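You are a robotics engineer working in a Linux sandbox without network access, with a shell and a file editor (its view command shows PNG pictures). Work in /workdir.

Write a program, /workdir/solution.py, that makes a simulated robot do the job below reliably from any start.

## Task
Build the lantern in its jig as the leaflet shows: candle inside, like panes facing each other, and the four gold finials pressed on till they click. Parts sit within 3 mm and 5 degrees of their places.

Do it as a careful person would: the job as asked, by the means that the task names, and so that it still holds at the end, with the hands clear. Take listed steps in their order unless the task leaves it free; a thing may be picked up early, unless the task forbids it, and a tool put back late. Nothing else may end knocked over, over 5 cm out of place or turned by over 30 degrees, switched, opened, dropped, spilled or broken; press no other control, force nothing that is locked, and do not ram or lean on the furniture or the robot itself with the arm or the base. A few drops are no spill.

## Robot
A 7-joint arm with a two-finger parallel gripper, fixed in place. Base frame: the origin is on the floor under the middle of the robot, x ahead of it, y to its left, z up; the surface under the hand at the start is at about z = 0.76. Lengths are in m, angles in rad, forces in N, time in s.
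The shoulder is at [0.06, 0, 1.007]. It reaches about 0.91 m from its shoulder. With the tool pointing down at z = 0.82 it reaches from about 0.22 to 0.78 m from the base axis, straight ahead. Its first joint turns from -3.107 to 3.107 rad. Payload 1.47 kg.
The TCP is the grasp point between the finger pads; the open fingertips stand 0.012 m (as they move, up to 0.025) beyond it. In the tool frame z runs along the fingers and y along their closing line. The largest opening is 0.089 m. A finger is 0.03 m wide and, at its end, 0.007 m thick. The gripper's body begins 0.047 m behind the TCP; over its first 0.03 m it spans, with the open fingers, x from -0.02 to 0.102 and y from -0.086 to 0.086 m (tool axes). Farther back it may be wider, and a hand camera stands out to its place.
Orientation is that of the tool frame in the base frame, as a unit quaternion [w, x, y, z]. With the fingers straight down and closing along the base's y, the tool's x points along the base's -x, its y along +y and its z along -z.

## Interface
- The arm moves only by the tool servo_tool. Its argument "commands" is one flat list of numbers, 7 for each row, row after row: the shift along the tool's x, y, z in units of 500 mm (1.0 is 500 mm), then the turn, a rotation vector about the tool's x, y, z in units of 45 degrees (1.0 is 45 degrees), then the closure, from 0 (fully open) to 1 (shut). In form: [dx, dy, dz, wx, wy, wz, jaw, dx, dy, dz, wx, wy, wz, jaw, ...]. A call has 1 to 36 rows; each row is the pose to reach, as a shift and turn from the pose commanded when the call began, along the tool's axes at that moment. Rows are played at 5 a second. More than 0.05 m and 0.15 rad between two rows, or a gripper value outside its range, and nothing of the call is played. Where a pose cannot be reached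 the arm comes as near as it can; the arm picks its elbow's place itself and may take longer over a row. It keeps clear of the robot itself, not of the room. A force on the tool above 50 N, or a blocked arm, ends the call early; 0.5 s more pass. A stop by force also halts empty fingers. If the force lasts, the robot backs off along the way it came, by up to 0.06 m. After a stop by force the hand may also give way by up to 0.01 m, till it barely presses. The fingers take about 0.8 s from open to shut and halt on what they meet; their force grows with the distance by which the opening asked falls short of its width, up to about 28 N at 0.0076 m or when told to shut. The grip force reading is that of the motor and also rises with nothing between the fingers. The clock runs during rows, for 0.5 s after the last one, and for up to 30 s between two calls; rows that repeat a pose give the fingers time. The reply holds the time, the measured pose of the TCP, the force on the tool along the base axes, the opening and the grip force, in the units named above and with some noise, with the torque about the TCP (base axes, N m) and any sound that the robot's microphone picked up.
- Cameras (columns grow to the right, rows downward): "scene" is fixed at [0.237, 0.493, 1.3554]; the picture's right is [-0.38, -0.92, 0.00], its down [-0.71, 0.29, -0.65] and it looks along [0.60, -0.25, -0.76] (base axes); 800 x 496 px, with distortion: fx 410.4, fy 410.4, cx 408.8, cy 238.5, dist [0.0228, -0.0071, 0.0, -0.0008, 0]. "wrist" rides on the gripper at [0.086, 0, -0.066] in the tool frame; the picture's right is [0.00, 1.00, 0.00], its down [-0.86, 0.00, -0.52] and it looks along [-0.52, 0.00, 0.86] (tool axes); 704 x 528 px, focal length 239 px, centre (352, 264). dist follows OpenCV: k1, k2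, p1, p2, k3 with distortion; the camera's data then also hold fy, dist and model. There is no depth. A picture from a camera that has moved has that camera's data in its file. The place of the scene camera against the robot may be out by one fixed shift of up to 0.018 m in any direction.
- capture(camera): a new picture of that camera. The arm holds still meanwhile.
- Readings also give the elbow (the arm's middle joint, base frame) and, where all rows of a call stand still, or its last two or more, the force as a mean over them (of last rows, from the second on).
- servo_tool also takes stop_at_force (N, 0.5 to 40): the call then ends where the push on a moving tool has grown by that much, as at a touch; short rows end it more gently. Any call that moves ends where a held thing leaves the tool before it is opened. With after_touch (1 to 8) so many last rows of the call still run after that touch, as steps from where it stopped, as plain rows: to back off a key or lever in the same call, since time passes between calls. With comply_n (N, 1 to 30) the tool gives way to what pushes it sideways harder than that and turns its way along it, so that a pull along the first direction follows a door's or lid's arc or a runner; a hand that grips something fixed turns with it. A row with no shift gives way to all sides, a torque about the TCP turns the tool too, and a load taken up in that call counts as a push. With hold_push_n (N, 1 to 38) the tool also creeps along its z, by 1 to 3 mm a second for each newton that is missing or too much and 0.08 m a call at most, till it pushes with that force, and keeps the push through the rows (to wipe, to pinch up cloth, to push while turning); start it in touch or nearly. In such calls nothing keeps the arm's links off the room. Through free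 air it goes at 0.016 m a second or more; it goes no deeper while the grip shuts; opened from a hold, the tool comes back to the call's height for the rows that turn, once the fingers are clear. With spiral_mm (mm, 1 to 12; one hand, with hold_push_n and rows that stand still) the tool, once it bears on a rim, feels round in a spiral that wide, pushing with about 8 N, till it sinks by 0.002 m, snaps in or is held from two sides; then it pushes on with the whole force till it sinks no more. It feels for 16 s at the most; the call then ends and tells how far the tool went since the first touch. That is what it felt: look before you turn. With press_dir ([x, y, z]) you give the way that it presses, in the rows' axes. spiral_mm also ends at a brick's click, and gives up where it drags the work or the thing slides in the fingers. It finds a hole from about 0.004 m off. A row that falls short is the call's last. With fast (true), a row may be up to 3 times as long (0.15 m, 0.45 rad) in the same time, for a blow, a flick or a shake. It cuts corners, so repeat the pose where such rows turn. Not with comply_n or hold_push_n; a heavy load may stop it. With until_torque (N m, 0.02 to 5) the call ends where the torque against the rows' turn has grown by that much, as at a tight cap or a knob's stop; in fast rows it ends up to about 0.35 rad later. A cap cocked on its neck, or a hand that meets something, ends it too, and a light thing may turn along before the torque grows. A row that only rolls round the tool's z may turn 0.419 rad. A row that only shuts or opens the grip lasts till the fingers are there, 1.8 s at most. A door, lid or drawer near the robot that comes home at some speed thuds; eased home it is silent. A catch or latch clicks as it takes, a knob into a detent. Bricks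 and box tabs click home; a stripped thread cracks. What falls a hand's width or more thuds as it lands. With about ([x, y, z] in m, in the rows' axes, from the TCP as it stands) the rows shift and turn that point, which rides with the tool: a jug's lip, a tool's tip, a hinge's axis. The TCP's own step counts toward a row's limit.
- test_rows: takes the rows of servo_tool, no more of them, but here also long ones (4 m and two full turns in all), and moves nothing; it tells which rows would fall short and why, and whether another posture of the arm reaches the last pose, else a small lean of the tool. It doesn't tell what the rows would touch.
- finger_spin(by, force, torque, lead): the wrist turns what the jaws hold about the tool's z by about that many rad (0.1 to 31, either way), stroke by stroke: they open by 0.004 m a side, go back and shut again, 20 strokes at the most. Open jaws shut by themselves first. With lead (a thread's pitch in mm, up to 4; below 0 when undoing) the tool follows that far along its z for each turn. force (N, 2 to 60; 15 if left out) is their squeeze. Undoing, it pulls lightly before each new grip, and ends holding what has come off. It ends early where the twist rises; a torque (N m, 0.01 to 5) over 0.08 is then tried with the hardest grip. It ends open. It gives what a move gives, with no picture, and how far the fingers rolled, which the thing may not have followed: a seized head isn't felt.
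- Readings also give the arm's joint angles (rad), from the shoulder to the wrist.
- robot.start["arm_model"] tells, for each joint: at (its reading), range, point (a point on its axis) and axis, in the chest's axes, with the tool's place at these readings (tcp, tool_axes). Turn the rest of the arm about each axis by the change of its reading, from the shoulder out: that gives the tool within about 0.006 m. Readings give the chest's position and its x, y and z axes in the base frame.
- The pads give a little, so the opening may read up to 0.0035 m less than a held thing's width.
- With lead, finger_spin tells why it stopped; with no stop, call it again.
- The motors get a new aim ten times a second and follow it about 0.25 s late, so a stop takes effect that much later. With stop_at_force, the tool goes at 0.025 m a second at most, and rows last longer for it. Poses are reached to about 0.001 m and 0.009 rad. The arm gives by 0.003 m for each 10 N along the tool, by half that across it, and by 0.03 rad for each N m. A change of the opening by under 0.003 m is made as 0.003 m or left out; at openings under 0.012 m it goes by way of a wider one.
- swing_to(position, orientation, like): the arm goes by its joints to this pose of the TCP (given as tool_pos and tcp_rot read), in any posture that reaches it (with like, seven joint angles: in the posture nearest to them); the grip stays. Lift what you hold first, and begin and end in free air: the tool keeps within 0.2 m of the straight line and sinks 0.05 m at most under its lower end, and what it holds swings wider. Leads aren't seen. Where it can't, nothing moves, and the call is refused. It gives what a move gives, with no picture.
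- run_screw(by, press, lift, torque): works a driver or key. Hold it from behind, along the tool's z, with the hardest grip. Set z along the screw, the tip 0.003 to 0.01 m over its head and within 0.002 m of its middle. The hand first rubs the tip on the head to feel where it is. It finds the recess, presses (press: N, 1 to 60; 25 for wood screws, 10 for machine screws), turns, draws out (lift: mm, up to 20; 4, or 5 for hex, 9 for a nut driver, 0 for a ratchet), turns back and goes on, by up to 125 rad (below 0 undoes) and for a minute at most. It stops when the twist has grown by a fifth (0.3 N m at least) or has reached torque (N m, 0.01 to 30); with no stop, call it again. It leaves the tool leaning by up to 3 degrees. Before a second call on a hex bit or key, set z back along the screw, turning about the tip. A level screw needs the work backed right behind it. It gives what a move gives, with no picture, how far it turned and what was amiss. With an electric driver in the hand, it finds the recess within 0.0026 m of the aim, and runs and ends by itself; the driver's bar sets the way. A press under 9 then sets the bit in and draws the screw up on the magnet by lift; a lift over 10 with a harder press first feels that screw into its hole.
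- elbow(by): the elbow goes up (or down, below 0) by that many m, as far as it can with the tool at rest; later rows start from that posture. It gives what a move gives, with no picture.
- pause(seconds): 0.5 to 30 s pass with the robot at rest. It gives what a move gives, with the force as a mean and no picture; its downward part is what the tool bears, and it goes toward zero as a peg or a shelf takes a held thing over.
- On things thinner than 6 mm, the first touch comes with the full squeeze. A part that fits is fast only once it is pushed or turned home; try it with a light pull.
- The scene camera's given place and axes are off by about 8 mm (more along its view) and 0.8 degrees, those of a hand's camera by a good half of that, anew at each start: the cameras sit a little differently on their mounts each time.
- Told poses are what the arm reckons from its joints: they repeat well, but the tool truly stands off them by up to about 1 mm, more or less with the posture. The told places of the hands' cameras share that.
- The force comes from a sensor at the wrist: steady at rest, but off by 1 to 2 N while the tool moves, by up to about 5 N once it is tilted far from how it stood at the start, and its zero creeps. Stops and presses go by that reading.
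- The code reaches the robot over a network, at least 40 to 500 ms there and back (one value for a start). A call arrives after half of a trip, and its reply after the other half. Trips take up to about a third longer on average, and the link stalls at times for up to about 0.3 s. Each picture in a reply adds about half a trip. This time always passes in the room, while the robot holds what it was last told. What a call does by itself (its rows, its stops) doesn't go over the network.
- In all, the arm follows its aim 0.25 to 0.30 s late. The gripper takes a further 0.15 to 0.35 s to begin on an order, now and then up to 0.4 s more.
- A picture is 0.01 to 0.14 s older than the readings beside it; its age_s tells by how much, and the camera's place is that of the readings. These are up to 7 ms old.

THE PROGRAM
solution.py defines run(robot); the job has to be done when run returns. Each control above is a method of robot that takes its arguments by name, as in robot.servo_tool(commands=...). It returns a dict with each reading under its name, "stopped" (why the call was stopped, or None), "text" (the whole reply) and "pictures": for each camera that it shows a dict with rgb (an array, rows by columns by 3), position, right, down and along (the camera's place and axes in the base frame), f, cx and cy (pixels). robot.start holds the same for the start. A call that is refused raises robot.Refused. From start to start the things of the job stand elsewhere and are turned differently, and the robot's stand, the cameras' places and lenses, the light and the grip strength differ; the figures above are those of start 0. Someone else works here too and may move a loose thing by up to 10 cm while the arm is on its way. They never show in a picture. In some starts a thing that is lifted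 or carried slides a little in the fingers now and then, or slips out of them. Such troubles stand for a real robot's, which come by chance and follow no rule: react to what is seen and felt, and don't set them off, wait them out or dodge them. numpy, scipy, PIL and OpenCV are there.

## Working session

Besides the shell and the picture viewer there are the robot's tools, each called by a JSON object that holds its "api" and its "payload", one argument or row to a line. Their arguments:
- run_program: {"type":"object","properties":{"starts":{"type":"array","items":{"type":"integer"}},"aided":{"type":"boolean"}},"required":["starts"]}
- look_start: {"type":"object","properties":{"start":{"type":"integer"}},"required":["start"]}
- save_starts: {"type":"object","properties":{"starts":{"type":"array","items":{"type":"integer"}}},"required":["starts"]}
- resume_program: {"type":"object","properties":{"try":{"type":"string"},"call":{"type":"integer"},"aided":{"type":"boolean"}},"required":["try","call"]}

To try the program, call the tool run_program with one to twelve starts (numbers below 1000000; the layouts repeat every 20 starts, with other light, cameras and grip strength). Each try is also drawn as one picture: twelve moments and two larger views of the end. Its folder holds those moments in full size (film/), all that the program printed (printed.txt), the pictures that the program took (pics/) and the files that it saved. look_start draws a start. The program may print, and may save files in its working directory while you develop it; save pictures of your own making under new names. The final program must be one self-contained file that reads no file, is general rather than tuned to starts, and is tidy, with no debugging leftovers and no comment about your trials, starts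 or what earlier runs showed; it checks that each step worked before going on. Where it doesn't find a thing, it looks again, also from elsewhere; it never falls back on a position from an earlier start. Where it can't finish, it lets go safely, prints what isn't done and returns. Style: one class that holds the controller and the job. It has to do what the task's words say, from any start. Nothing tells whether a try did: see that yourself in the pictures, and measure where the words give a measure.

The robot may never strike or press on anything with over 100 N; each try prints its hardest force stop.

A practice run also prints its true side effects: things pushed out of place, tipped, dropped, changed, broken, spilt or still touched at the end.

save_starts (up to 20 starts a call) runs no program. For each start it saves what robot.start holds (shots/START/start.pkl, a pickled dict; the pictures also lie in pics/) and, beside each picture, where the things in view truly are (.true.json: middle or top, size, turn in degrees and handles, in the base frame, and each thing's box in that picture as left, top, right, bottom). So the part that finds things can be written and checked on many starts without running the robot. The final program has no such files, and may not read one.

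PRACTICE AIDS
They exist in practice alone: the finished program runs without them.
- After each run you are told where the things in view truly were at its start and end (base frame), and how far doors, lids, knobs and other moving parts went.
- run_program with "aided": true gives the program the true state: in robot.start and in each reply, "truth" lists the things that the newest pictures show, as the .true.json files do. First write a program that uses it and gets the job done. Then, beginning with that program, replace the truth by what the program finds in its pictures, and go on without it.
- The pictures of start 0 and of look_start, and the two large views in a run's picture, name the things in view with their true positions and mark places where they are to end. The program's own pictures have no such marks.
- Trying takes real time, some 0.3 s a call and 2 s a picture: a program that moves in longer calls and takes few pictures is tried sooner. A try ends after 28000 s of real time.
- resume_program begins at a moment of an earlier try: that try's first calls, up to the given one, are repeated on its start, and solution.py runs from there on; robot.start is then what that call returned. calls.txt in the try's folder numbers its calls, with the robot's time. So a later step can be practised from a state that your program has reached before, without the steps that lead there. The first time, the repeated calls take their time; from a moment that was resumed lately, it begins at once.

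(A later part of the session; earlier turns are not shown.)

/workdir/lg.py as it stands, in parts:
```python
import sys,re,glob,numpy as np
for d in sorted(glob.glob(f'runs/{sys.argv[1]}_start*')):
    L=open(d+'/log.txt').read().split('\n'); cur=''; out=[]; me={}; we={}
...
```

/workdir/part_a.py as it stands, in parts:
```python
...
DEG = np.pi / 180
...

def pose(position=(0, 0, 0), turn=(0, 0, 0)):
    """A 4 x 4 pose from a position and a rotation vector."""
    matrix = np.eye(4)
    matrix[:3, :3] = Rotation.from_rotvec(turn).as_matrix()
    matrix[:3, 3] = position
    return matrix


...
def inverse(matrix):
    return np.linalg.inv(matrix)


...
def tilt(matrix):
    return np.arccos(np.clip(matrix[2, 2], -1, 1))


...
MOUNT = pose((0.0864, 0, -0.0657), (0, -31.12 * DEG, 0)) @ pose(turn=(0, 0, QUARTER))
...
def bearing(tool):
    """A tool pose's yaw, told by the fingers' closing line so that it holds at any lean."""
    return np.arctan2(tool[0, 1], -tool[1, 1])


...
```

{"api": "run_program", "payload": {
  "starts": [212,213,214,215,216,217,218,219,220,221,222,223]
}}

```text
start 212: the program ran to its end; ended at 745 s after 421 calls; force stops 0; side effects: none; picture: runs/030_start212/film.png
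truly, at the start (base frame, m): battery candle middle [0.395, 0.195, 0.832], turned -90.0 degrees; grooved post middle [0.435, 0.385, 0.866], turned -90.0 degrees; grooved post middle [0.435, 0.315, 0.866], turned -90.0 degrees; grooved post middle [0.51, 0.385, 0.866], turned -90.0 degrees; grooved post middle [0.51, 0.315, 0.866], turned -90.0 degrees; pink lantern pane middle [0.55, -0.155, 0.848], turned -90.0 degrees; blue lantern pane middle [0.55, -0.275, 0.848], turned -90.0 degrees; blue lantern pane middle [0.49, -0.155, 0.848], turned -90.0 degrees; pink lantern pane middle [0.49, -0.275, 0.848], turned -90.0 degrees; lantern top frame middle [0.515, 0.195, 0.83], turned -90.0 degrees; gilt finial middle [0.42, -0.12, 0.818], turned -90.0 degrees; gilt finial middle [0.42, -0.182, 0.818], turned -90.0 degrees; gilt finial middle [0.42, -0.244, 0.818], turned -90.0 degrees; gilt finial middle [0.42, -0.306, 0.818], turned -90.0 degrees; lantern foot middle [0.47, 0.02, 0.811], turned -90.0 degrees; lantern work board middle [0.47, 0.02, 0.792], turned -90.0 degrees
truly, at the end (base frame, m): battery candle middle [0.469, 0.02, 0.848], turned -90.0 degrees; grooved post middle [0.518, 0.068, 0.874], turned 180.0 degrees; grooved post middle [0.422, -0.028, 0.874], turned -90.0 degrees; grooved post middle [0.422, 0.068, 0.874], turned 2.0 degrees; pink lantern pane middle [0.422, 0.02, 0.87], turned -90.0 degrees; blue lantern pane middle [0.471, -0.028, 0.87], turned -180.0 degrees; blue lantern pane middle [0.471, 0.069, 0.87], turned 0.0 degrees; lantern top frame middle [0.47, 0.02, 0.944], turned 90.0 degrees; gilt finial middle [0.518, 0.069, 0.941], turned -89.0 degrees; gilt finial middle [0.518, -0.028, 0.941], turned -90.0 degrees; gilt finial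 middle [0.422, 0.068, 0.941], turned -90.0 degrees; gilt finial middle [0.422, -0.028, 0.941], turned -90.0 degrees; lantern foot middle [0.47, 0.02, 0.811], turned -90.0 degrees; lantern work board middle [0.47, 0.02, 0.792], turned -90.0 degrees
truly, parts that move: drying box door turns from 0 (shut) to 110 (open) degrees: 0 at the start, 0 to 0 on the way, 0 at the end; drying box knob turns from -35 (shut) to 35 (open) degrees: -35 at the start, -35 to -35 on the way, -35 at the end
The lantern is built.

start 213: the program ran to its end; ended at 815 s after 463 calls; force stops 0; side effects: none; picture: runs/030_start213/film.png
truly, at the start (base frame, m): battery candle middle [0.395, 0.145, 0.832], turned -90.0 degrees; grooved post middle [0.435, 0.335, 0.866], turned -90.0 degrees; grooved post middle [0.435, 0.265, 0.866], turned -90.0 degrees; grooved post middle [0.51, 0.335, 0.866], turned -90.0 degrees; grooved post middle [0.51, 0.265, 0.866], turned -90.0 degrees; pink lantern pane middle [0.55, -0.205, 0.848], turned -90.0 degrees; blue lantern pane middle [0.55, -0.325, 0.848], turned -90.0 degrees; blue lantern pane middle [0.49, -0.205, 0.848], turned -90.0 degrees; pink lantern pane middle [0.49, -0.325, 0.848], turned -90.0 degrees; lantern top frame middle [0.515, 0.145, 0.83], turned -90.0 degrees; gilt finial middle [0.42, -0.17, 0.818], turned -90.0 degrees; gilt finial middle [0.42, -0.232, 0.818], turned -90.0 degrees; gilt finial middle [0.42, -0.294, 0.818], turned -90.0 degrees; gilt finial middle [0.42, -0.356, 0.818], turned -90.0 degrees; lantern foot middle [0.47, -0.03, 0.811], turned -90.0 degrees; lantern work board middle [0.47, -0.03, 0.792], turned -90.0 degrees
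truly, at the end (base frame, m): battery candle middle [0.469, -0.03, 0.848], turned -97.0 degrees; grooved post middle [0.519, 0.018, 0.874], turned -90.0 degrees; grooved post middle [0.423, -0.078, 0.874], turned -91.0 degrees; grooved post middle [0.423, 0.018, 0.874], turned 0.0 degrees; blue lantern pane middle [0.471, -0.079, 0.87], turned 180.0 degrees; blue lantern pane middle [0.471, 0.017, 0.87], turned 0.0 degrees; pink lantern pane middle [0.423, -0.03, 0.87], turned -90.0 degrees; lantern top frame middle [0.47, -0.03, 0.944], turned -90.0 degrees; gilt finial middle [0.518, 0.018, 0.941], turned -90.0 degrees; gilt finial middle [0.518, -0.078, 0.941], turned -90.0 degrees; gilt finial middle [0.423, 0.018, 0.941], turned -90.0 degrees; gilt finial middle [0.423, -0.078, 0.941], turned -91.0 degrees; lantern foot middle [0.47, -0.03, 0.811], turned -90.0 degrees; lantern work board middle [0.47, -0.03, 0.792], turned -90.0 degrees
truly, parts that move: drying box door turns from 0 (shut) to 110 (open) degrees: 0 at the start, 0 to 0 on the way, 0 at the end; drying box knob turns from -35 (shut) to 35 (open) degrees: -35 at the start, -35 to -35 on the way, -35 at the end
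Trying again: stopped in row 5: the held thing left the tool; the commanded pose is now the measured one.
The lantern is built.

start 214: the program ran to its end; ended at 759 s after 423 calls; force stops 0; side effects: none; picture: runs/030_start214/film.png
truly, at the start (base frame, m): battery candle middle [0.445, 0.245, 0.832], turned -90.0 degrees; grooved post middle [0.485, 0.435, 0.866], turned -90.0 degrees; grooved post middle [0.485, 0.365, 0.866], turned -90.0 degrees; grooved post middle [0.56, 0.435, 0.866], turned -90.0 degrees; grooved post middle [0.56, 0.365, 0.866], turned -90.0 degrees; pink lantern pane middle [0.6, -0.105, 0.848], turned -90.0 degrees; blue lantern pane middle [0.6, -0.225, 0.848], turned -90.0 degrees; blue lantern pane middle [0.54, -0.105, 0.848], turned -90.0 degrees; pink lantern pane middle [0.54, -0.225, 0.848], turned -90.0 degrees; lantern top frame middle [0.565, 0.245, 0.83], turned -90.0 degrees; gilt finial middle [0.47, -0.07, 0.818], turned -90.0 degrees; gilt finial middle [0.47, -0.132, 0.818], turned -90.0 degrees; gilt finial middle [0.47, -0.194, 0.818], turned -90.0 degrees; gilt finial middle [0.47, -0.256, 0.818], turned -90.0 degrees; lantern foot middle [0.52, 0.07, 0.811], turned -90.0 degrees; lantern work board middle [0.52, 0.07, 0.792], turned -90.0 degrees
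truly, at the end (base frame, m): battery candle middle [0.519, 0.07, 0.848], turned -82.0 degrees; grooved post middle [0.568, 0.118, 0.874], turned 0.0 degrees; grooved post middle [0.472, 0.118, 0.874], turned 0.0 degrees; pink lantern pane middle [0.472, 0.07, 0.87], turned 90.0 degrees; blue lantern pane middle [0.521, 0.022, 0.87], turned -180.0 degrees; blue lantern pane middle [0.521, 0.118, 0.87], turned 0.0 degrees; lantern top frame middle [0.52, 0.071, 0.944], turned -90.0 degrees; gilt finial middle [0.568, 0.118, 0.941], turned -87.0 degrees; gilt finial middle [0.568, 0.022, 0.941], turned -90.0 degrees; gilt finial middle [0.472, 0.118, 0.941], turned -90.0 degrees; gilt finial middle [0.472, 0.022, 0.941], turned -90.0 degrees; lantern foot middle [0.52, 0.07, 0.811], turned -90.0 degrees; lantern work board middle [0.52, 0.07, 0.792], turned -90.0 degrees
truly, parts that move: drying box door turns from 0 (shut) to 110 (open) degrees: 0 at the start, 0 to 0 on the way, 0 at the end; drying box knob turns from -35 (shut) to 35 (open) degrees: -35 at the start, -35 to -35 on the way, -35 at the end
The lantern is built.

start 215: the program ran to its end; ended at 746 s after 421 calls; force stops 0; side effects: none; picture: runs/030_start215/film.png
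truly, at the start (base frame, m): battery candle middle [0.495, 0.195, 0.832], turned -90.0 degrees; grooved post middle [0.535, 0.385, 0.866], turned -90.0 degrees; grooved post middle [0.535, 0.315, 0.866], turned -90.0 degrees; grooved post middle [0.61, 0.385, 0.866], turned -90.0 degrees; grooved post middle [0.61, 0.315, 0.866], turned -90.0 degrees; pink lantern pane middle [0.65, -0.155, 0.848], turned -90.0 degrees; blue lantern pane middle [0.65, -0.275, 0.848], turned -90.0 degrees; blue lantern pane middle [0.59, -0.155, 0.848], turned -90.0 degrees; pink lantern pane middle [0.59, -0.275, 0.848], turned -90.0 degrees; lantern top frame middle [0.615, 0.195, 0.83], turned -90.0 degrees; gilt finial middle [0.52, -0.12, 0.818], turned -90.0 degrees; gilt finial middle [0.52, -0.182, 0.818], turned -90.0 degrees; gilt finial middle [0.52, -0.244, 0.818], turned -90.0 degrees; gilt finial middle [0.52, -0.306, 0.818], turned -90.0 degrees; lantern foot middle [0.57, 0.02, 0.811], turned -90.0 degrees; lantern work board middle [0.57, 0.02, 0.792], turned -90.0 degrees
truly, at the end (base frame, m): battery candle middle [0.569, 0.02, 0.848], turned -95.0 degrees; grooved post middle [0.618, 0.068, 0.874], turned 0.0 degrees; grooved post middle [0.522, -0.028, 0.874], turned -91.0 degrees; grooved post middle [0.522, 0.068, 0.874], turned 0.0 degrees; pink lantern pane middle [0.522, 0.02, 0.87], turned -90.0 degrees; blue lantern pane middle [0.571, -0.028, 0.87], turned 0.0 degrees; blue lantern pane middle [0.571, 0.068, 0.87], turned 0.0 degrees; lantern top frame middle [0.57, 0.02, 0.944], turned 90.0 degrees; gilt finial middle [0.618, 0.068, 0.941], turned -91.0 degrees; gilt finial middle [0.618, -0.028, 0.941], turned -90.0 degrees; gilt finial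 middle [0.522, 0.068, 0.941], turned -90.0 degrees; gilt finial middle [0.522, -0.028, 0.941], turned -90.0 degrees; lantern foot middle [0.57, 0.02, 0.811], turned -90.0 degrees; lantern work board middle [0.57, 0.02, 0.792], turned -90.0 degrees
truly, parts that move: drying box door turns from 0 (shut) to 110 (open) degrees: 0 at the start, 0 to 0 on the way, 0 at the end; drying box knob turns from -35 (shut) to 35 (open) degrees: -35 at the start, -35 to -35 on the way, -35 at the end
The lantern is built.

start 216: the program ran to its end; ended at 746 s after 416 calls; force stops 0; side effects: none; picture: runs/030_start216/film.png
truly, at the start (base frame, m): battery candle middle [0.395, 0.145, 0.832], turned -90.0 degrees; grooved post middle [0.435, 0.335, 0.866], turned -90.0 degrees; grooved post middle [0.435, 0.265, 0.866], turned -90.0 degrees; grooved post middle [0.51, 0.335, 0.866], turned -90.0 degrees; grooved post middle [0.51, 0.265, 0.866], turned -90.0 degrees; pink lantern pane middle [0.55, -0.205, 0.848], turned -90.0 degrees; blue lantern pane middle [0.55, -0.325, 0.848], turned -90.0 degrees; blue lantern pane middle [0.49, -0.205, 0.848], turned -90.0 degrees; pink lantern pane middle [0.49, -0.325, 0.848], turned -90.0 degrees; lantern top frame middle [0.515, 0.145, 0.83], turned -90.0 degrees; gilt finial middle [0.42, -0.17, 0.818], turned -90.0 degrees; gilt finial middle [0.42, -0.232, 0.818], turned -90.0 degrees; gilt finial middle [0.42, -0.294, 0.818], turned -90.0 degrees; gilt finial middle [0.42, -0.356, 0.818], turned -90.0 degrees; lantern foot middle [0.47, -0.03, 0.811], turned -90.0 degrees
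truly, at the end (base frame, m): battery candle middle [0.469, -0.03, 0.848], turned -90.0 degrees; grooved post middle [0.518, -0.078, 0.874], turned -90.0 degrees; grooved post middle [0.422, -0.078, 0.875], turned -89.0 degrees; grooved post middle [0.422, 0.018, 0.874], turned 0.0 degrees; blue lantern pane middle [0.471, -0.078, 0.87], turned 180.0 degrees; blue lantern pane middle [0.471, 0.018, 0.87], turned 0.0 degrees; pink lantern pane middle [0.422, -0.03, 0.87], turned 90.0 degrees; lantern top frame middle [0.47, -0.03, 0.944], turned -90.0 degrees; gilt finial middle [0.518, 0.018, 0.941], turned -91.0 degrees; gilt finial middle [0.518, -0.078, 0.941], turned -90.0 degrees; gilt finial middle [0.422, 0.018, 0.941], turned -90.0 degrees; gilt finial middle [0.422, -0.077, 0.941], turned -91.0 degrees; lantern foot middle [0.47, -0.03, 0.811], turned -90.0 degrees; lantern work board middle [0.47, -0.03, 0.792], turned -90.0 degrees
truly, parts that move: drying box door turns from 0 (shut) to 110 (open) degrees: 0 at the start, 0 to 0 on the way, 0 at the end; drying box knob turns from -35 (shut) to 35 (open) degrees: -35 at the start, -35 to -35 on the way, -35 at the end
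The lantern is built.

start 217: the program ran to its end; ended at 852 s after 420 calls; force stops 0; side effects: none; picture: runs/030_start217/film.png
truly, at the start (base frame, m): battery candle middle [0.345, 0.095, 0.832], turned -90.0 degrees; grooved post middle [0.385, 0.285, 0.866], turned -90.0 degrees; grooved post middle [0.385, 0.215, 0.866], turned -90.0 degrees; grooved post middle [0.46, 0.285, 0.866], turned -90.0 degrees; grooved post middle [0.46, 0.215, 0.866], turned -90.0 degrees; pink lantern pane middle [0.5, -0.255, 0.848], turned -90.0 degrees; blue lantern pane middle [0.5, -0.375, 0.848], turned -90.0 degrees; blue lantern pane middle [0.44, -0.255, 0.848], turned -90.0 degrees; pink lantern pane middle [0.44, -0.375, 0.848], turned -90.0 degrees; lantern top frame middle [0.465, 0.095, 0.83], turned -90.0 degrees; gilt finial middle [0.37, -0.22, 0.818], turned -90.0 degrees; gilt finial middle [0.37, -0.282, 0.818], turned -90.0 degrees; gilt finial middle [0.37, -0.344, 0.818], turned -90.0 degrees; gilt finial middle [0.37, -0.406, 0.818], turned -90.0 degrees; lantern foot middle [0.42, -0.08, 0.811], turned -90.0 degrees; lantern work board middle [0.42, -0.08, 0.792], turned -90.0 degrees
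truly, at the end (base frame, m): battery candle middle [0.42, -0.08, 0.848], turned -90.0 degrees; grooved post middle [0.469, -0.128, 0.874], turned -90.0 degrees; grooved post middle [0.468, -0.032, 0.874], turned -180.0 degrees; grooved post middle [0.372, -0.128, 0.874], turned -89.0 degrees; grooved post middle [0.372, -0.032, 0.874], turned 1.0 degrees; blue lantern pane middle [0.421, -0.127, 0.87], turned 0.0 degrees; blue lantern pane middle [0.421, -0.032, 0.87], turned 0.0 degrees; pink lantern pane middle [0.372, -0.08, 0.87], turned 90.0 degrees; lantern top frame middle [0.42, -0.08, 0.944], turned -90.0 degrees; gilt finial middle [0.468, -0.032, 0.941], turned -90.0 degrees; gilt finial middle [0.469, -0.128, 0.941], turned -90.0 degrees; gilt finial middle [0.372, -0.032, 0.941], turned -90.0 degrees; gilt finial middle [0.372, -0.128, 0.941], turned -90.0 degrees; lantern foot middle [0.42, -0.08, 0.811], turned -90.0 degrees; lantern work board middle [0.42, -0.08, 0.792], turned -90.0 degrees
truly, parts that move: drying box door turns from 0 (shut) to 110 (open) degrees: 0 at the start, 0 to 0 on the way, 0 at the end; drying box knob turns from -35 (shut) to 35 (open) degrees: -35 at the start, -35 to -35 on the way, -35 at the end
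The lantern is built.

start 218: the program ran to its end; ended at 769 s after 434 calls; force stops 0; side effects: none; picture: runs/030_start218/film.png
truly, at the start (base frame, m): battery candle middle [0.445, 0.245, 0.832], turned -90.0 degrees; grooved post middle [0.485, 0.435, 0.866], turned -90.0 degrees; grooved post middle [0.485, 0.365, 0.866], turned -90.0 degrees; grooved post middle [0.56, 0.435, 0.866], turned -90.0 degrees; grooved post middle [0.56, 0.365, 0.866], turned -90.0 degrees; pink lantern pane middle [0.6, -0.105, 0.848], turned -90.0 degrees; blue lantern pane middle [0.6, -0.225, 0.848], turned -90.0 degrees; blue lantern pane middle [0.54, -0.105, 0.848], turned -90.0 degrees; pink lantern pane middle [0.54, -0.225, 0.848], turned -90.0 degrees; lantern top frame middle [0.565, 0.245, 0.83], turned -90.0 degrees; gilt finial middle [0.47, -0.07, 0.818], turned -90.0 degrees; gilt finial middle [0.47, -0.132, 0.818], turned -90.0 degrees; gilt finial middle [0.47, -0.194, 0.818], turned -90.0 degrees; gilt finial middle [0.47, -0.256, 0.818], turned -90.0 degrees; lantern foot middle [0.52, 0.07, 0.811], turned -90.0 degrees; lantern work board middle [0.52, 0.07, 0.792], turned -90.0 degrees
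truly, at the end (base frame, m): battery candle middle [0.52, 0.07, 0.848], turned -90.0 degrees; grooved post middle [0.568, 0.118, 0.874], turned 2.0 degrees; grooved post middle [0.472, 0.022, 0.874], turned -90.0 degrees; grooved post middle [0.473, 0.118, 0.874], turned -1.0 degrees; pink lantern pane middle [0.472, 0.07, 0.87], turned -90.0 degrees; blue lantern pane middle [0.521, 0.022, 0.87], turned 0.0 degrees; blue lantern pane middle [0.521, 0.118, 0.87], turned 0.0 degrees; lantern top frame middle [0.52, 0.07, 0.944], turned 90.0 degrees; gilt finial middle [0.568, 0.118, 0.941], turned -90.0 degrees; gilt finial middle [0.569, 0.022, 0.941], turned -90.0 degrees; gilt finial middle [0.473, 0.118, 0.941], turned -89.0 degrees; gilt finial middle [0.472, 0.022, 0.941], turned -89.0 degrees; lantern foot middle [0.52, 0.07, 0.811], turned -90.0 degrees; lantern work board middle [0.52, 0.07, 0.792], turned -90.0 degrees
truly, parts that move: drying box door turns from 0 (shut) to 110 (open) degrees: 0 at the start, 0 to 0 on the way, 0 at the end; drying box knob turns from -35 (shut) to 35 (open) degrees: -35 at the start, -35 to -35 on the way, -35 at the end
The lantern is built.

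start 219: the program ran to its end; ended at 750 s after 416 calls; force stops 0; side effects: none; picture: runs/030_start219/film.png
truly, at the start (base frame, m): battery candle middle [0.395, 0.145, 0.832], turned -90.0 degrees; grooved post middle [0.435, 0.335, 0.866], turned -90.0 degrees; grooved post middle [0.435, 0.265, 0.866], turned -90.0 degrees; grooved post middle [0.51, 0.335, 0.866], turned -90.0 degrees; grooved post middle [0.51, 0.265, 0.866], turned -90.0 degrees; pink lantern pane middle [0.55, -0.205, 0.848], turned -90.0 degrees; blue lantern pane middle [0.55, -0.325, 0.848], turned -90.0 degrees; blue lantern pane middle [0.49, -0.205, 0.848], turned -90.0 degrees; pink lantern pane middle [0.49, -0.325, 0.848], turned -90.0 degrees; lantern top frame middle [0.515, 0.145, 0.83], turned -90.0 degrees; gilt finial middle [0.42, -0.17, 0.818], turned -90.0 degrees; gilt finial middle [0.42, -0.232, 0.818], turned -90.0 degrees; gilt finial middle [0.42, -0.294, 0.818], turned -90.0 degrees; gilt finial middle [0.42, -0.356, 0.818], turned -90.0 degrees; lantern foot middle [0.47, -0.03, 0.811], turned -90.0 degrees; lantern work board middle [0.47, -0.03, 0.792], turned -90.0 degrees
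truly, at the end (base frame, m): battery candle middle [0.471, -0.03, 0.848], turned -91.0 degrees; grooved post middle [0.519, 0.018, 0.874], turned 0.0 degrees; grooved post middle [0.423, 0.018, 0.874], turned 0.0 degrees; blue lantern pane middle [0.471, -0.079, 0.87], turned 180.0 degrees; blue lantern pane middle [0.471, 0.018, 0.87], turned 0.0 degrees; pink lantern pane middle [0.422, -0.03, 0.87], turned 90.0 degrees; lantern top frame middle [0.47, -0.03, 0.944], turned -90.0 degrees; gilt finial middle [0.519, 0.018, 0.941], turned -89.0 degrees; gilt finial middle [0.519, -0.078, 0.941], turned -90.0 degrees; gilt finial middle [0.423, 0.018, 0.941], turned -89.0 degrees; gilt finial middle [0.423, -0.078, 0.941], turned -90.0 degrees; lantern foot middle [0.47, -0.03, 0.811], turned -90.0 degrees; lantern work board middle [0.47, -0.03, 0.792], turned -90.0 degrees
truly, parts that move: drying box door turns from 0 (shut) to 110 (open) degrees: 0 at the start, 0 to 0 on the way, 0 at the end; drying box knob turns from -35 (shut) to 35 (open) degrees: -35 at the start, -35 to -35 on the way, -35 at the end
The lantern is built.

start 220: the program ran to its end; ended at 832 s after 431 calls; force stops 0; side effects: none; picture: runs/030_start220/film.png
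truly, at the start (base frame, m): battery candle middle [0.345, 0.245, 0.832], turned -90.0 degrees; grooved post middle [0.385, 0.435, 0.866], turned -90.0 degrees; grooved post middle [0.385, 0.365, 0.866], turned -90.0 degrees; grooved post middle [0.46, 0.435, 0.866], turned -90.0 degrees; grooved post middle [0.46, 0.365, 0.866], turned -90.0 degrees; pink lantern pane middle [0.5, -0.105, 0.848], turned -90.0 degrees; blue lantern pane middle [0.5, -0.225, 0.848], turned -90.0 degrees; blue lantern pane middle [0.44, -0.105, 0.848], turned -90.0 degrees; pink lantern pane middle [0.44, -0.225, 0.848], turned -90.0 degrees; lantern top frame middle [0.465, 0.245, 0.83], turned -90.0 degrees; gilt finial middle [0.37, -0.07, 0.818], turned -90.0 degrees; gilt finial middle [0.37, -0.132, 0.818], turned -90.0 degrees; gilt finial middle [0.37, -0.194, 0.818], turned -90.0 degrees; gilt finial middle [0.37, -0.256, 0.818], turned -90.0 degrees; lantern foot middle [0.42, 0.07, 0.811], turned -90.0 degrees; lantern work board middle [0.42, 0.07, 0.792], turned -90.0 degrees
truly, at the end (base frame, m): battery candle middle [0.42, 0.07, 0.848], turned -90.0 degrees; grooved post middle [0.469, 0.118, 0.874], turned 0.0 degrees; grooved post middle [0.373, 0.118, 0.874], turned 1.0 degrees; pink lantern pane middle [0.373, 0.07, 0.87], turned 90.0 degrees; blue lantern pane middle [0.422, 0.022, 0.87], turned -180.0 degrees; blue lantern pane middle [0.422, 0.117, 0.87], turned 0.0 degrees; lantern top frame middle [0.42, 0.07, 0.944], turned -90.0 degrees; gilt finial middle [0.469, 0.118, 0.941], turned -89.0 degrees; gilt finial middle [0.469, 0.022, 0.941], turned -89.0 degrees; gilt finial middle [0.373, 0.118, 0.941], turned -89.0 degrees; gilt finial middle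 [0.373, 0.022, 0.941], turned -89.0 degrees; lantern foot middle [0.421, 0.07, 0.811], turned -90.0 degrees; lantern work board middle [0.42, 0.07, 0.792], turned -90.0 degrees
truly, parts that move: drying box door turns from 0 (shut) to 110 (open) degrees: 0 at the start, 0 to 0 on the way, 0 at the end; drying box knob turns from -35 (shut) to 35 (open) degrees: -35 at the start, -35 to -35 on the way, -35 at the end
The lantern is built.

start 221: the program ran to its end; ended at 859 s after 427 calls; force stops 0; side effects: none; picture: runs/030_start221/film.png
truly, at the start (base frame, m): battery candle middle [0.345, 0.295, 0.832], turned -90.0 degrees; grooved post middle [0.385, 0.485, 0.866], turned -90.0 degrees; grooved post middle [0.385, 0.415, 0.866], turned -90.0 degrees; grooved post middle [0.46, 0.485, 0.866], turned -90.0 degrees; grooved post middle [0.46, 0.415, 0.866], turned -90.0 degrees; pink lantern pane middle [0.5, -0.055, 0.848], turned -90.0 degrees; blue lantern pane middle [0.5, -0.175, 0.848], turned -90.0 degrees; blue lantern pane middle [0.44, -0.055, 0.848], turned -90.0 degrees; pink lantern pane middle [0.44, -0.175, 0.848], turned -90.0 degrees; lantern top frame middle [0.465, 0.295, 0.83], turned -90.0 degrees; gilt finial middle [0.37, -0.02, 0.818], turned -90.0 degrees; gilt finial middle [0.37, -0.082, 0.818], turned -90.0 degrees; gilt finial middle [0.37, -0.144, 0.818], turned -90.0 degrees; gilt finial middle [0.37, -0.206, 0.818], turned -90.0 degrees
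truly, at the end (base frame, m): battery candle middle [0.42, 0.12, 0.848], turned -97.0 degrees; grooved post middle [0.469, 0.168, 0.874], turned 0.0 degrees; grooved post middle [0.373, 0.168, 0.874], turned 1.0 degrees; pink lantern pane middle [0.373, 0.12, 0.87], turned 90.0 degrees; blue lantern pane middle [0.421, 0.072, 0.87], turned -180.0 degrees; blue lantern pane middle [0.421, 0.168, 0.87], turned 0.0 degrees; lantern top frame middle [0.42, 0.12, 0.944], turned -90.0 degrees; gilt finial middle [0.469, 0.168, 0.941], turned -90.0 degrees; gilt finial middle [0.469, 0.072, 0.941], turned -90.0 degrees; gilt finial middle [0.373, 0.168, 0.941], turned -89.0 degrees; gilt finial middle [0.373, 0.072, 0.941], turned -90.0 degrees; lantern foot middle [0.42, 0.12, 0.811], turned -90.0 degrees; lantern work board middle [0.42, 0.12, 0.792], turned -90.0 degrees
truly, parts that move: drying box door turns from 0 (shut) to 110 (open) degrees: 0 at the start, 0 to 0 on the way, 0 at the end; drying box knob turns from -35 (shut) to 35 (open) degrees: -35 at the start, -35 to -35 on the way, -35 at the end
The lantern is built.

start 222: the program ran to its end; ended at 875 s after 432 calls; force stops 0; side effects: none; picture: runs/030_start222/film.png
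truly, at the start (base frame, m): battery candle middle [0.395, 0.095, 0.832], turned -90.0 degrees; grooved post middle [0.435, 0.285, 0.866], turned -90.0 degrees; grooved post middle [0.435, 0.215, 0.866], turned -90.0 degrees; grooved post middle [0.51, 0.285, 0.866], turned -90.0 degrees; grooved post middle [0.51, 0.215, 0.866], turned -90.0 degrees; pink lantern pane middle [0.55, -0.255, 0.848], turned -90.0 degrees; blue lantern pane middle [0.55, -0.375, 0.848], turned -90.0 degrees; blue lantern pane middle [0.49, -0.255, 0.848], turned -90.0 degrees; pink lantern pane middle [0.49, -0.375, 0.848], turned -90.0 degrees; lantern top frame middle [0.515, 0.095, 0.83], turned -90.0 degrees; gilt finial middle [0.42, -0.22, 0.818], turned -90.0 degrees; gilt finial middle [0.42, -0.282, 0.818], turned -90.0 degrees; gilt finial middle [0.42, -0.344, 0.818], turned -90.0 degrees; gilt finial middle [0.42, -0.406, 0.818], turned -90.0 degrees; mixing cup middle [0.732, 0.258, 0.795], turned -90.0 degrees; paint cup middle [0.72, 0.35, 0.79], turned -90.0 degrees
truly, at the end (base frame, m): battery candle middle [0.47, -0.079, 0.848], turned -90.0 degrees; grooved post middle [0.519, -0.032, 0.874], turned 180.0 degrees; grooved post middle [0.423, -0.128, 0.874], turned -90.0 degrees; grooved post middle [0.423, -0.032, 0.874], turned 0.0 degrees; blue lantern pane middle [0.471, -0.128, 0.87], turned 180.0 degrees; blue lantern pane middle [0.471, -0.032, 0.87], turned 0.0 degrees; pink lantern pane middle [0.422, -0.08, 0.87], turned -90.0 degrees; lantern top frame middle [0.47, -0.08, 0.944], turned -90.0 degrees; gilt finial middle [0.519, -0.032, 0.941], turned -90.0 degrees; gilt finial middle [0.519, -0.128, 0.941], turned -90.0 degrees; gilt finial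 middle [0.423, -0.032, 0.941], turned -90.0 degrees; gilt finial middle [0.423, -0.128, 0.941], turned -91.0 degrees; lantern foot middle [0.47, -0.08, 0.811], turned -90.0 degrees; lantern work board middle [0.47, -0.08, 0.792], turned -90.0 degrees
truly, parts that move: drying box door turns from 0 (shut) to 110 (open) degrees: 0 at the start, 0 to 0 on the way, 0 at the end; drying box knob turns from -35 (shut) to 35 (open) degrees: -35 at the start, -35 to -35 on the way, -35 at the end
The lantern is built.

start 223: the program ran to its end; ended at 858 s after 419 calls; force stops 0; side effects: none; picture: runs/030_start223/film.png
truly, at the start (base frame, m): battery candle middle [0.345, 0.195, 0.832], turned -90.0 degrees; grooved post middle [0.385, 0.385, 0.866], turned -90.0 degrees; grooved post middle [0.385, 0.315, 0.866], turned -90.0 degrees; grooved post middle [0.46, 0.385, 0.866], turned -90.0 degrees; grooved post middle [0.46, 0.315, 0.866], turned -90.0 degrees; pink lantern pane middle [0.5, -0.155, 0.848], turned -90.0 degrees; blue lantern pane middle [0.5, -0.275, 0.848], turned -90.0 degrees; blue lantern pane middle [0.44, -0.155, 0.848], turned -90.0 degrees; pink lantern pane middle [0.44, -0.275, 0.848], turned -90.0 degrees; lantern top frame middle [0.465, 0.195, 0.83], turned -90.0 degrees; gilt finial middle [0.37, -0.12, 0.818], turned -90.0 degrees; gilt finial middle [0.37, -0.182, 0.818], turned -90.0 degrees; gilt finial middle [0.37, -0.244, 0.818], turned -90.0 degrees; gilt finial middle [0.37, -0.306, 0.818], turned -90.0 degrees; lantern foot middle [0.42, 0.02, 0.811], turned -90.0 degrees; lantern work board middle [0.42, 0.02, 0.792], turned -90.0 degrees
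truly, at the end (base frame, m): battery candle middle [0.42, 0.02, 0.848], turned -90.0 degrees; grooved post middle [0.469, -0.028, 0.874], turned -91.0 degrees; grooved post middle [0.469, 0.068, 0.874], turned 0.0 degrees; grooved post middle [0.373, -0.028, 0.874], turned -89.0 degrees; grooved post middle [0.373, 0.068, 0.874], turned 0.0 degrees; pink lantern pane middle [0.372, 0.021, 0.87], turned 90.0 degrees; blue lantern pane middle [0.421, -0.028, 0.87], turned -180.0 degrees; blue lantern pane middle [0.422, 0.068, 0.87], turned 0.0 degrees; pink lantern pane middle [0.469, 0.02, 0.87], turned 90.0 degrees; lantern top frame middle [0.421, 0.021, 0.944], turned -90.0 degrees; gilt finial middle [0.469, 0.068, 0.941], turned -90.0 degrees; gilt finial middle [0.469, -0.028, 0.941], turned -90.0 degrees; gilt finial middle [0.373, 0.068, 0.941], turned -90.0 degrees; gilt finial middle [0.373, -0.028, 0.941], turned -90.0 degrees; lantern foot middle [0.42, 0.02, 0.811], turned -90.0 degrees; lantern work board middle [0.42, 0.02, 0.792], turned -90.0 degrees
truly, parts that move: drying box door turns from 0 (shut) to 110 (open) degrees: 0 at the start, 0 to 0 on the way, 0 at the end; drying box knob turns from -35 (shut) to 35 (open) degrees: -35 at the start, -35 to -35 on the way, -35 at the end
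The lantern is built.
```

```bash
cd /workdir && cat > ver.py <<'E'
"""ver.py batch: for each try, the last look into the open lantern and the end as the scene camera shows it"""
import sys,glob,json,cv2,numpy as np
from part_a import *
tiles=[]
for d in sorted(glob.glob(f'runs/{sys.argv[1]}_start*')):
    fs=sorted(glob.glob(d+'/pics/*_wrist.json'),key=lambda f:int(f.split('/')[-1].split('_')[0]))[1:]
    P=[]
    for f in fs:
        j=json.load(open(f)); T=np.eye(4); T[:3,:3]=np.column_stack([j['right'],j['down'],j['along']]); T[:3,3]=j['position']; P.append(T@inverse(MOUNT))
    k=[i for i,T in enumerate(P) if abs(T[2,3]-.997)<.006 and abs(180-tilt(T)/DEG-20)<1.5 and abs(bearing(T))<.1][-1]
    a=cv2.imread(fs[k][:-4]+'png')[130:370,232:472]
    b=cv2.imread(fs[-1][:-4]+'png')[100:440,182:522]; b=cv2.resize(b,(240,240),interpolation=cv2.INTER_AREA)
    t=np.hstack([a,b]); cv2.putText(t,d.split('start')[1],(3,16),0,.55,(0,0,255),2); tiles.append(t)
while len(tiles)%3: tiles.append(tiles[0]*0)
cv2.imwrite('v/a.png',np.vstack([np.hstack(tiles[i:i+3]) for i in range(0,len(tiles),3)]))
E
python ver.py 030; head -3 runs/030_start213/calls.txt
```

```text
1 3.4 s swing_to
2 4.2 s servo_tool
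3 5.5 s servo_tool
```

View /workdir/v/a.png

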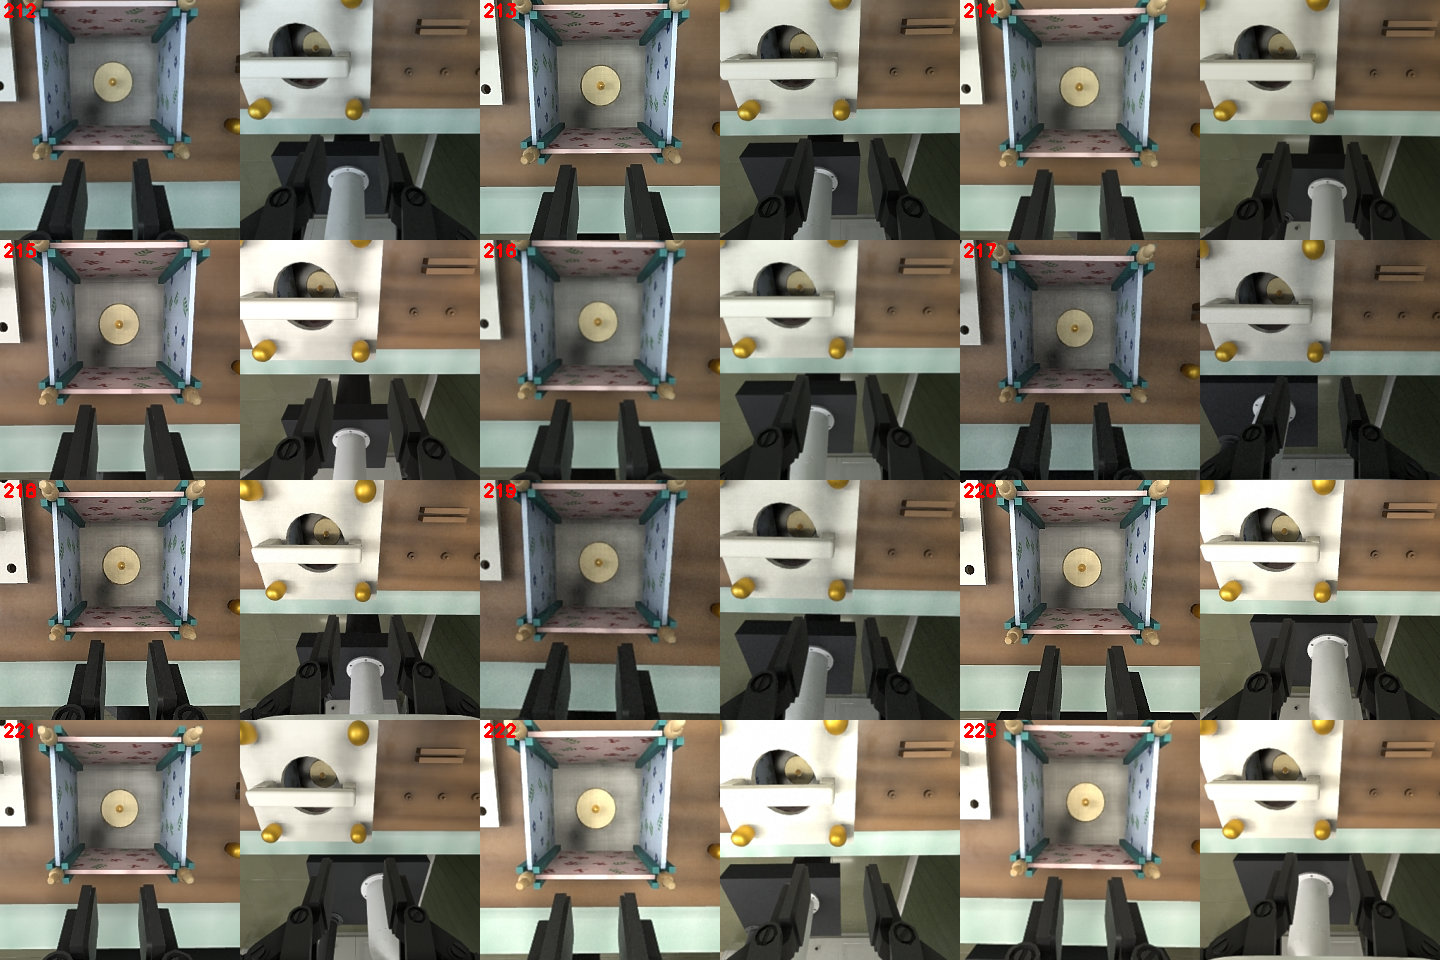

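```bash
cd /workdir && ls runs | tail -14 && cat runs/030_start213/printed.txt | head -40 && grep -n -i -B6 -A6 "left the tool" runs/030_start213/calls.txt | cut -c1-220 | head -60; wc -l solution.py; md5sum solution.py
```

```text
029_start98
029_start99
030_start212
030_start213
030_start214
030_start215
030_start216
030_start217
030_start218
030_start219
030_start220
030_start221
030_start222
030_start223
Trying again: stopped in row 5: the held thing left the tool; the commanded pose is now the measured one.
The lantern is built.
1365 solution.py
05f5265cfb98faf6ccdddacb66c4f39d  solution.py
```

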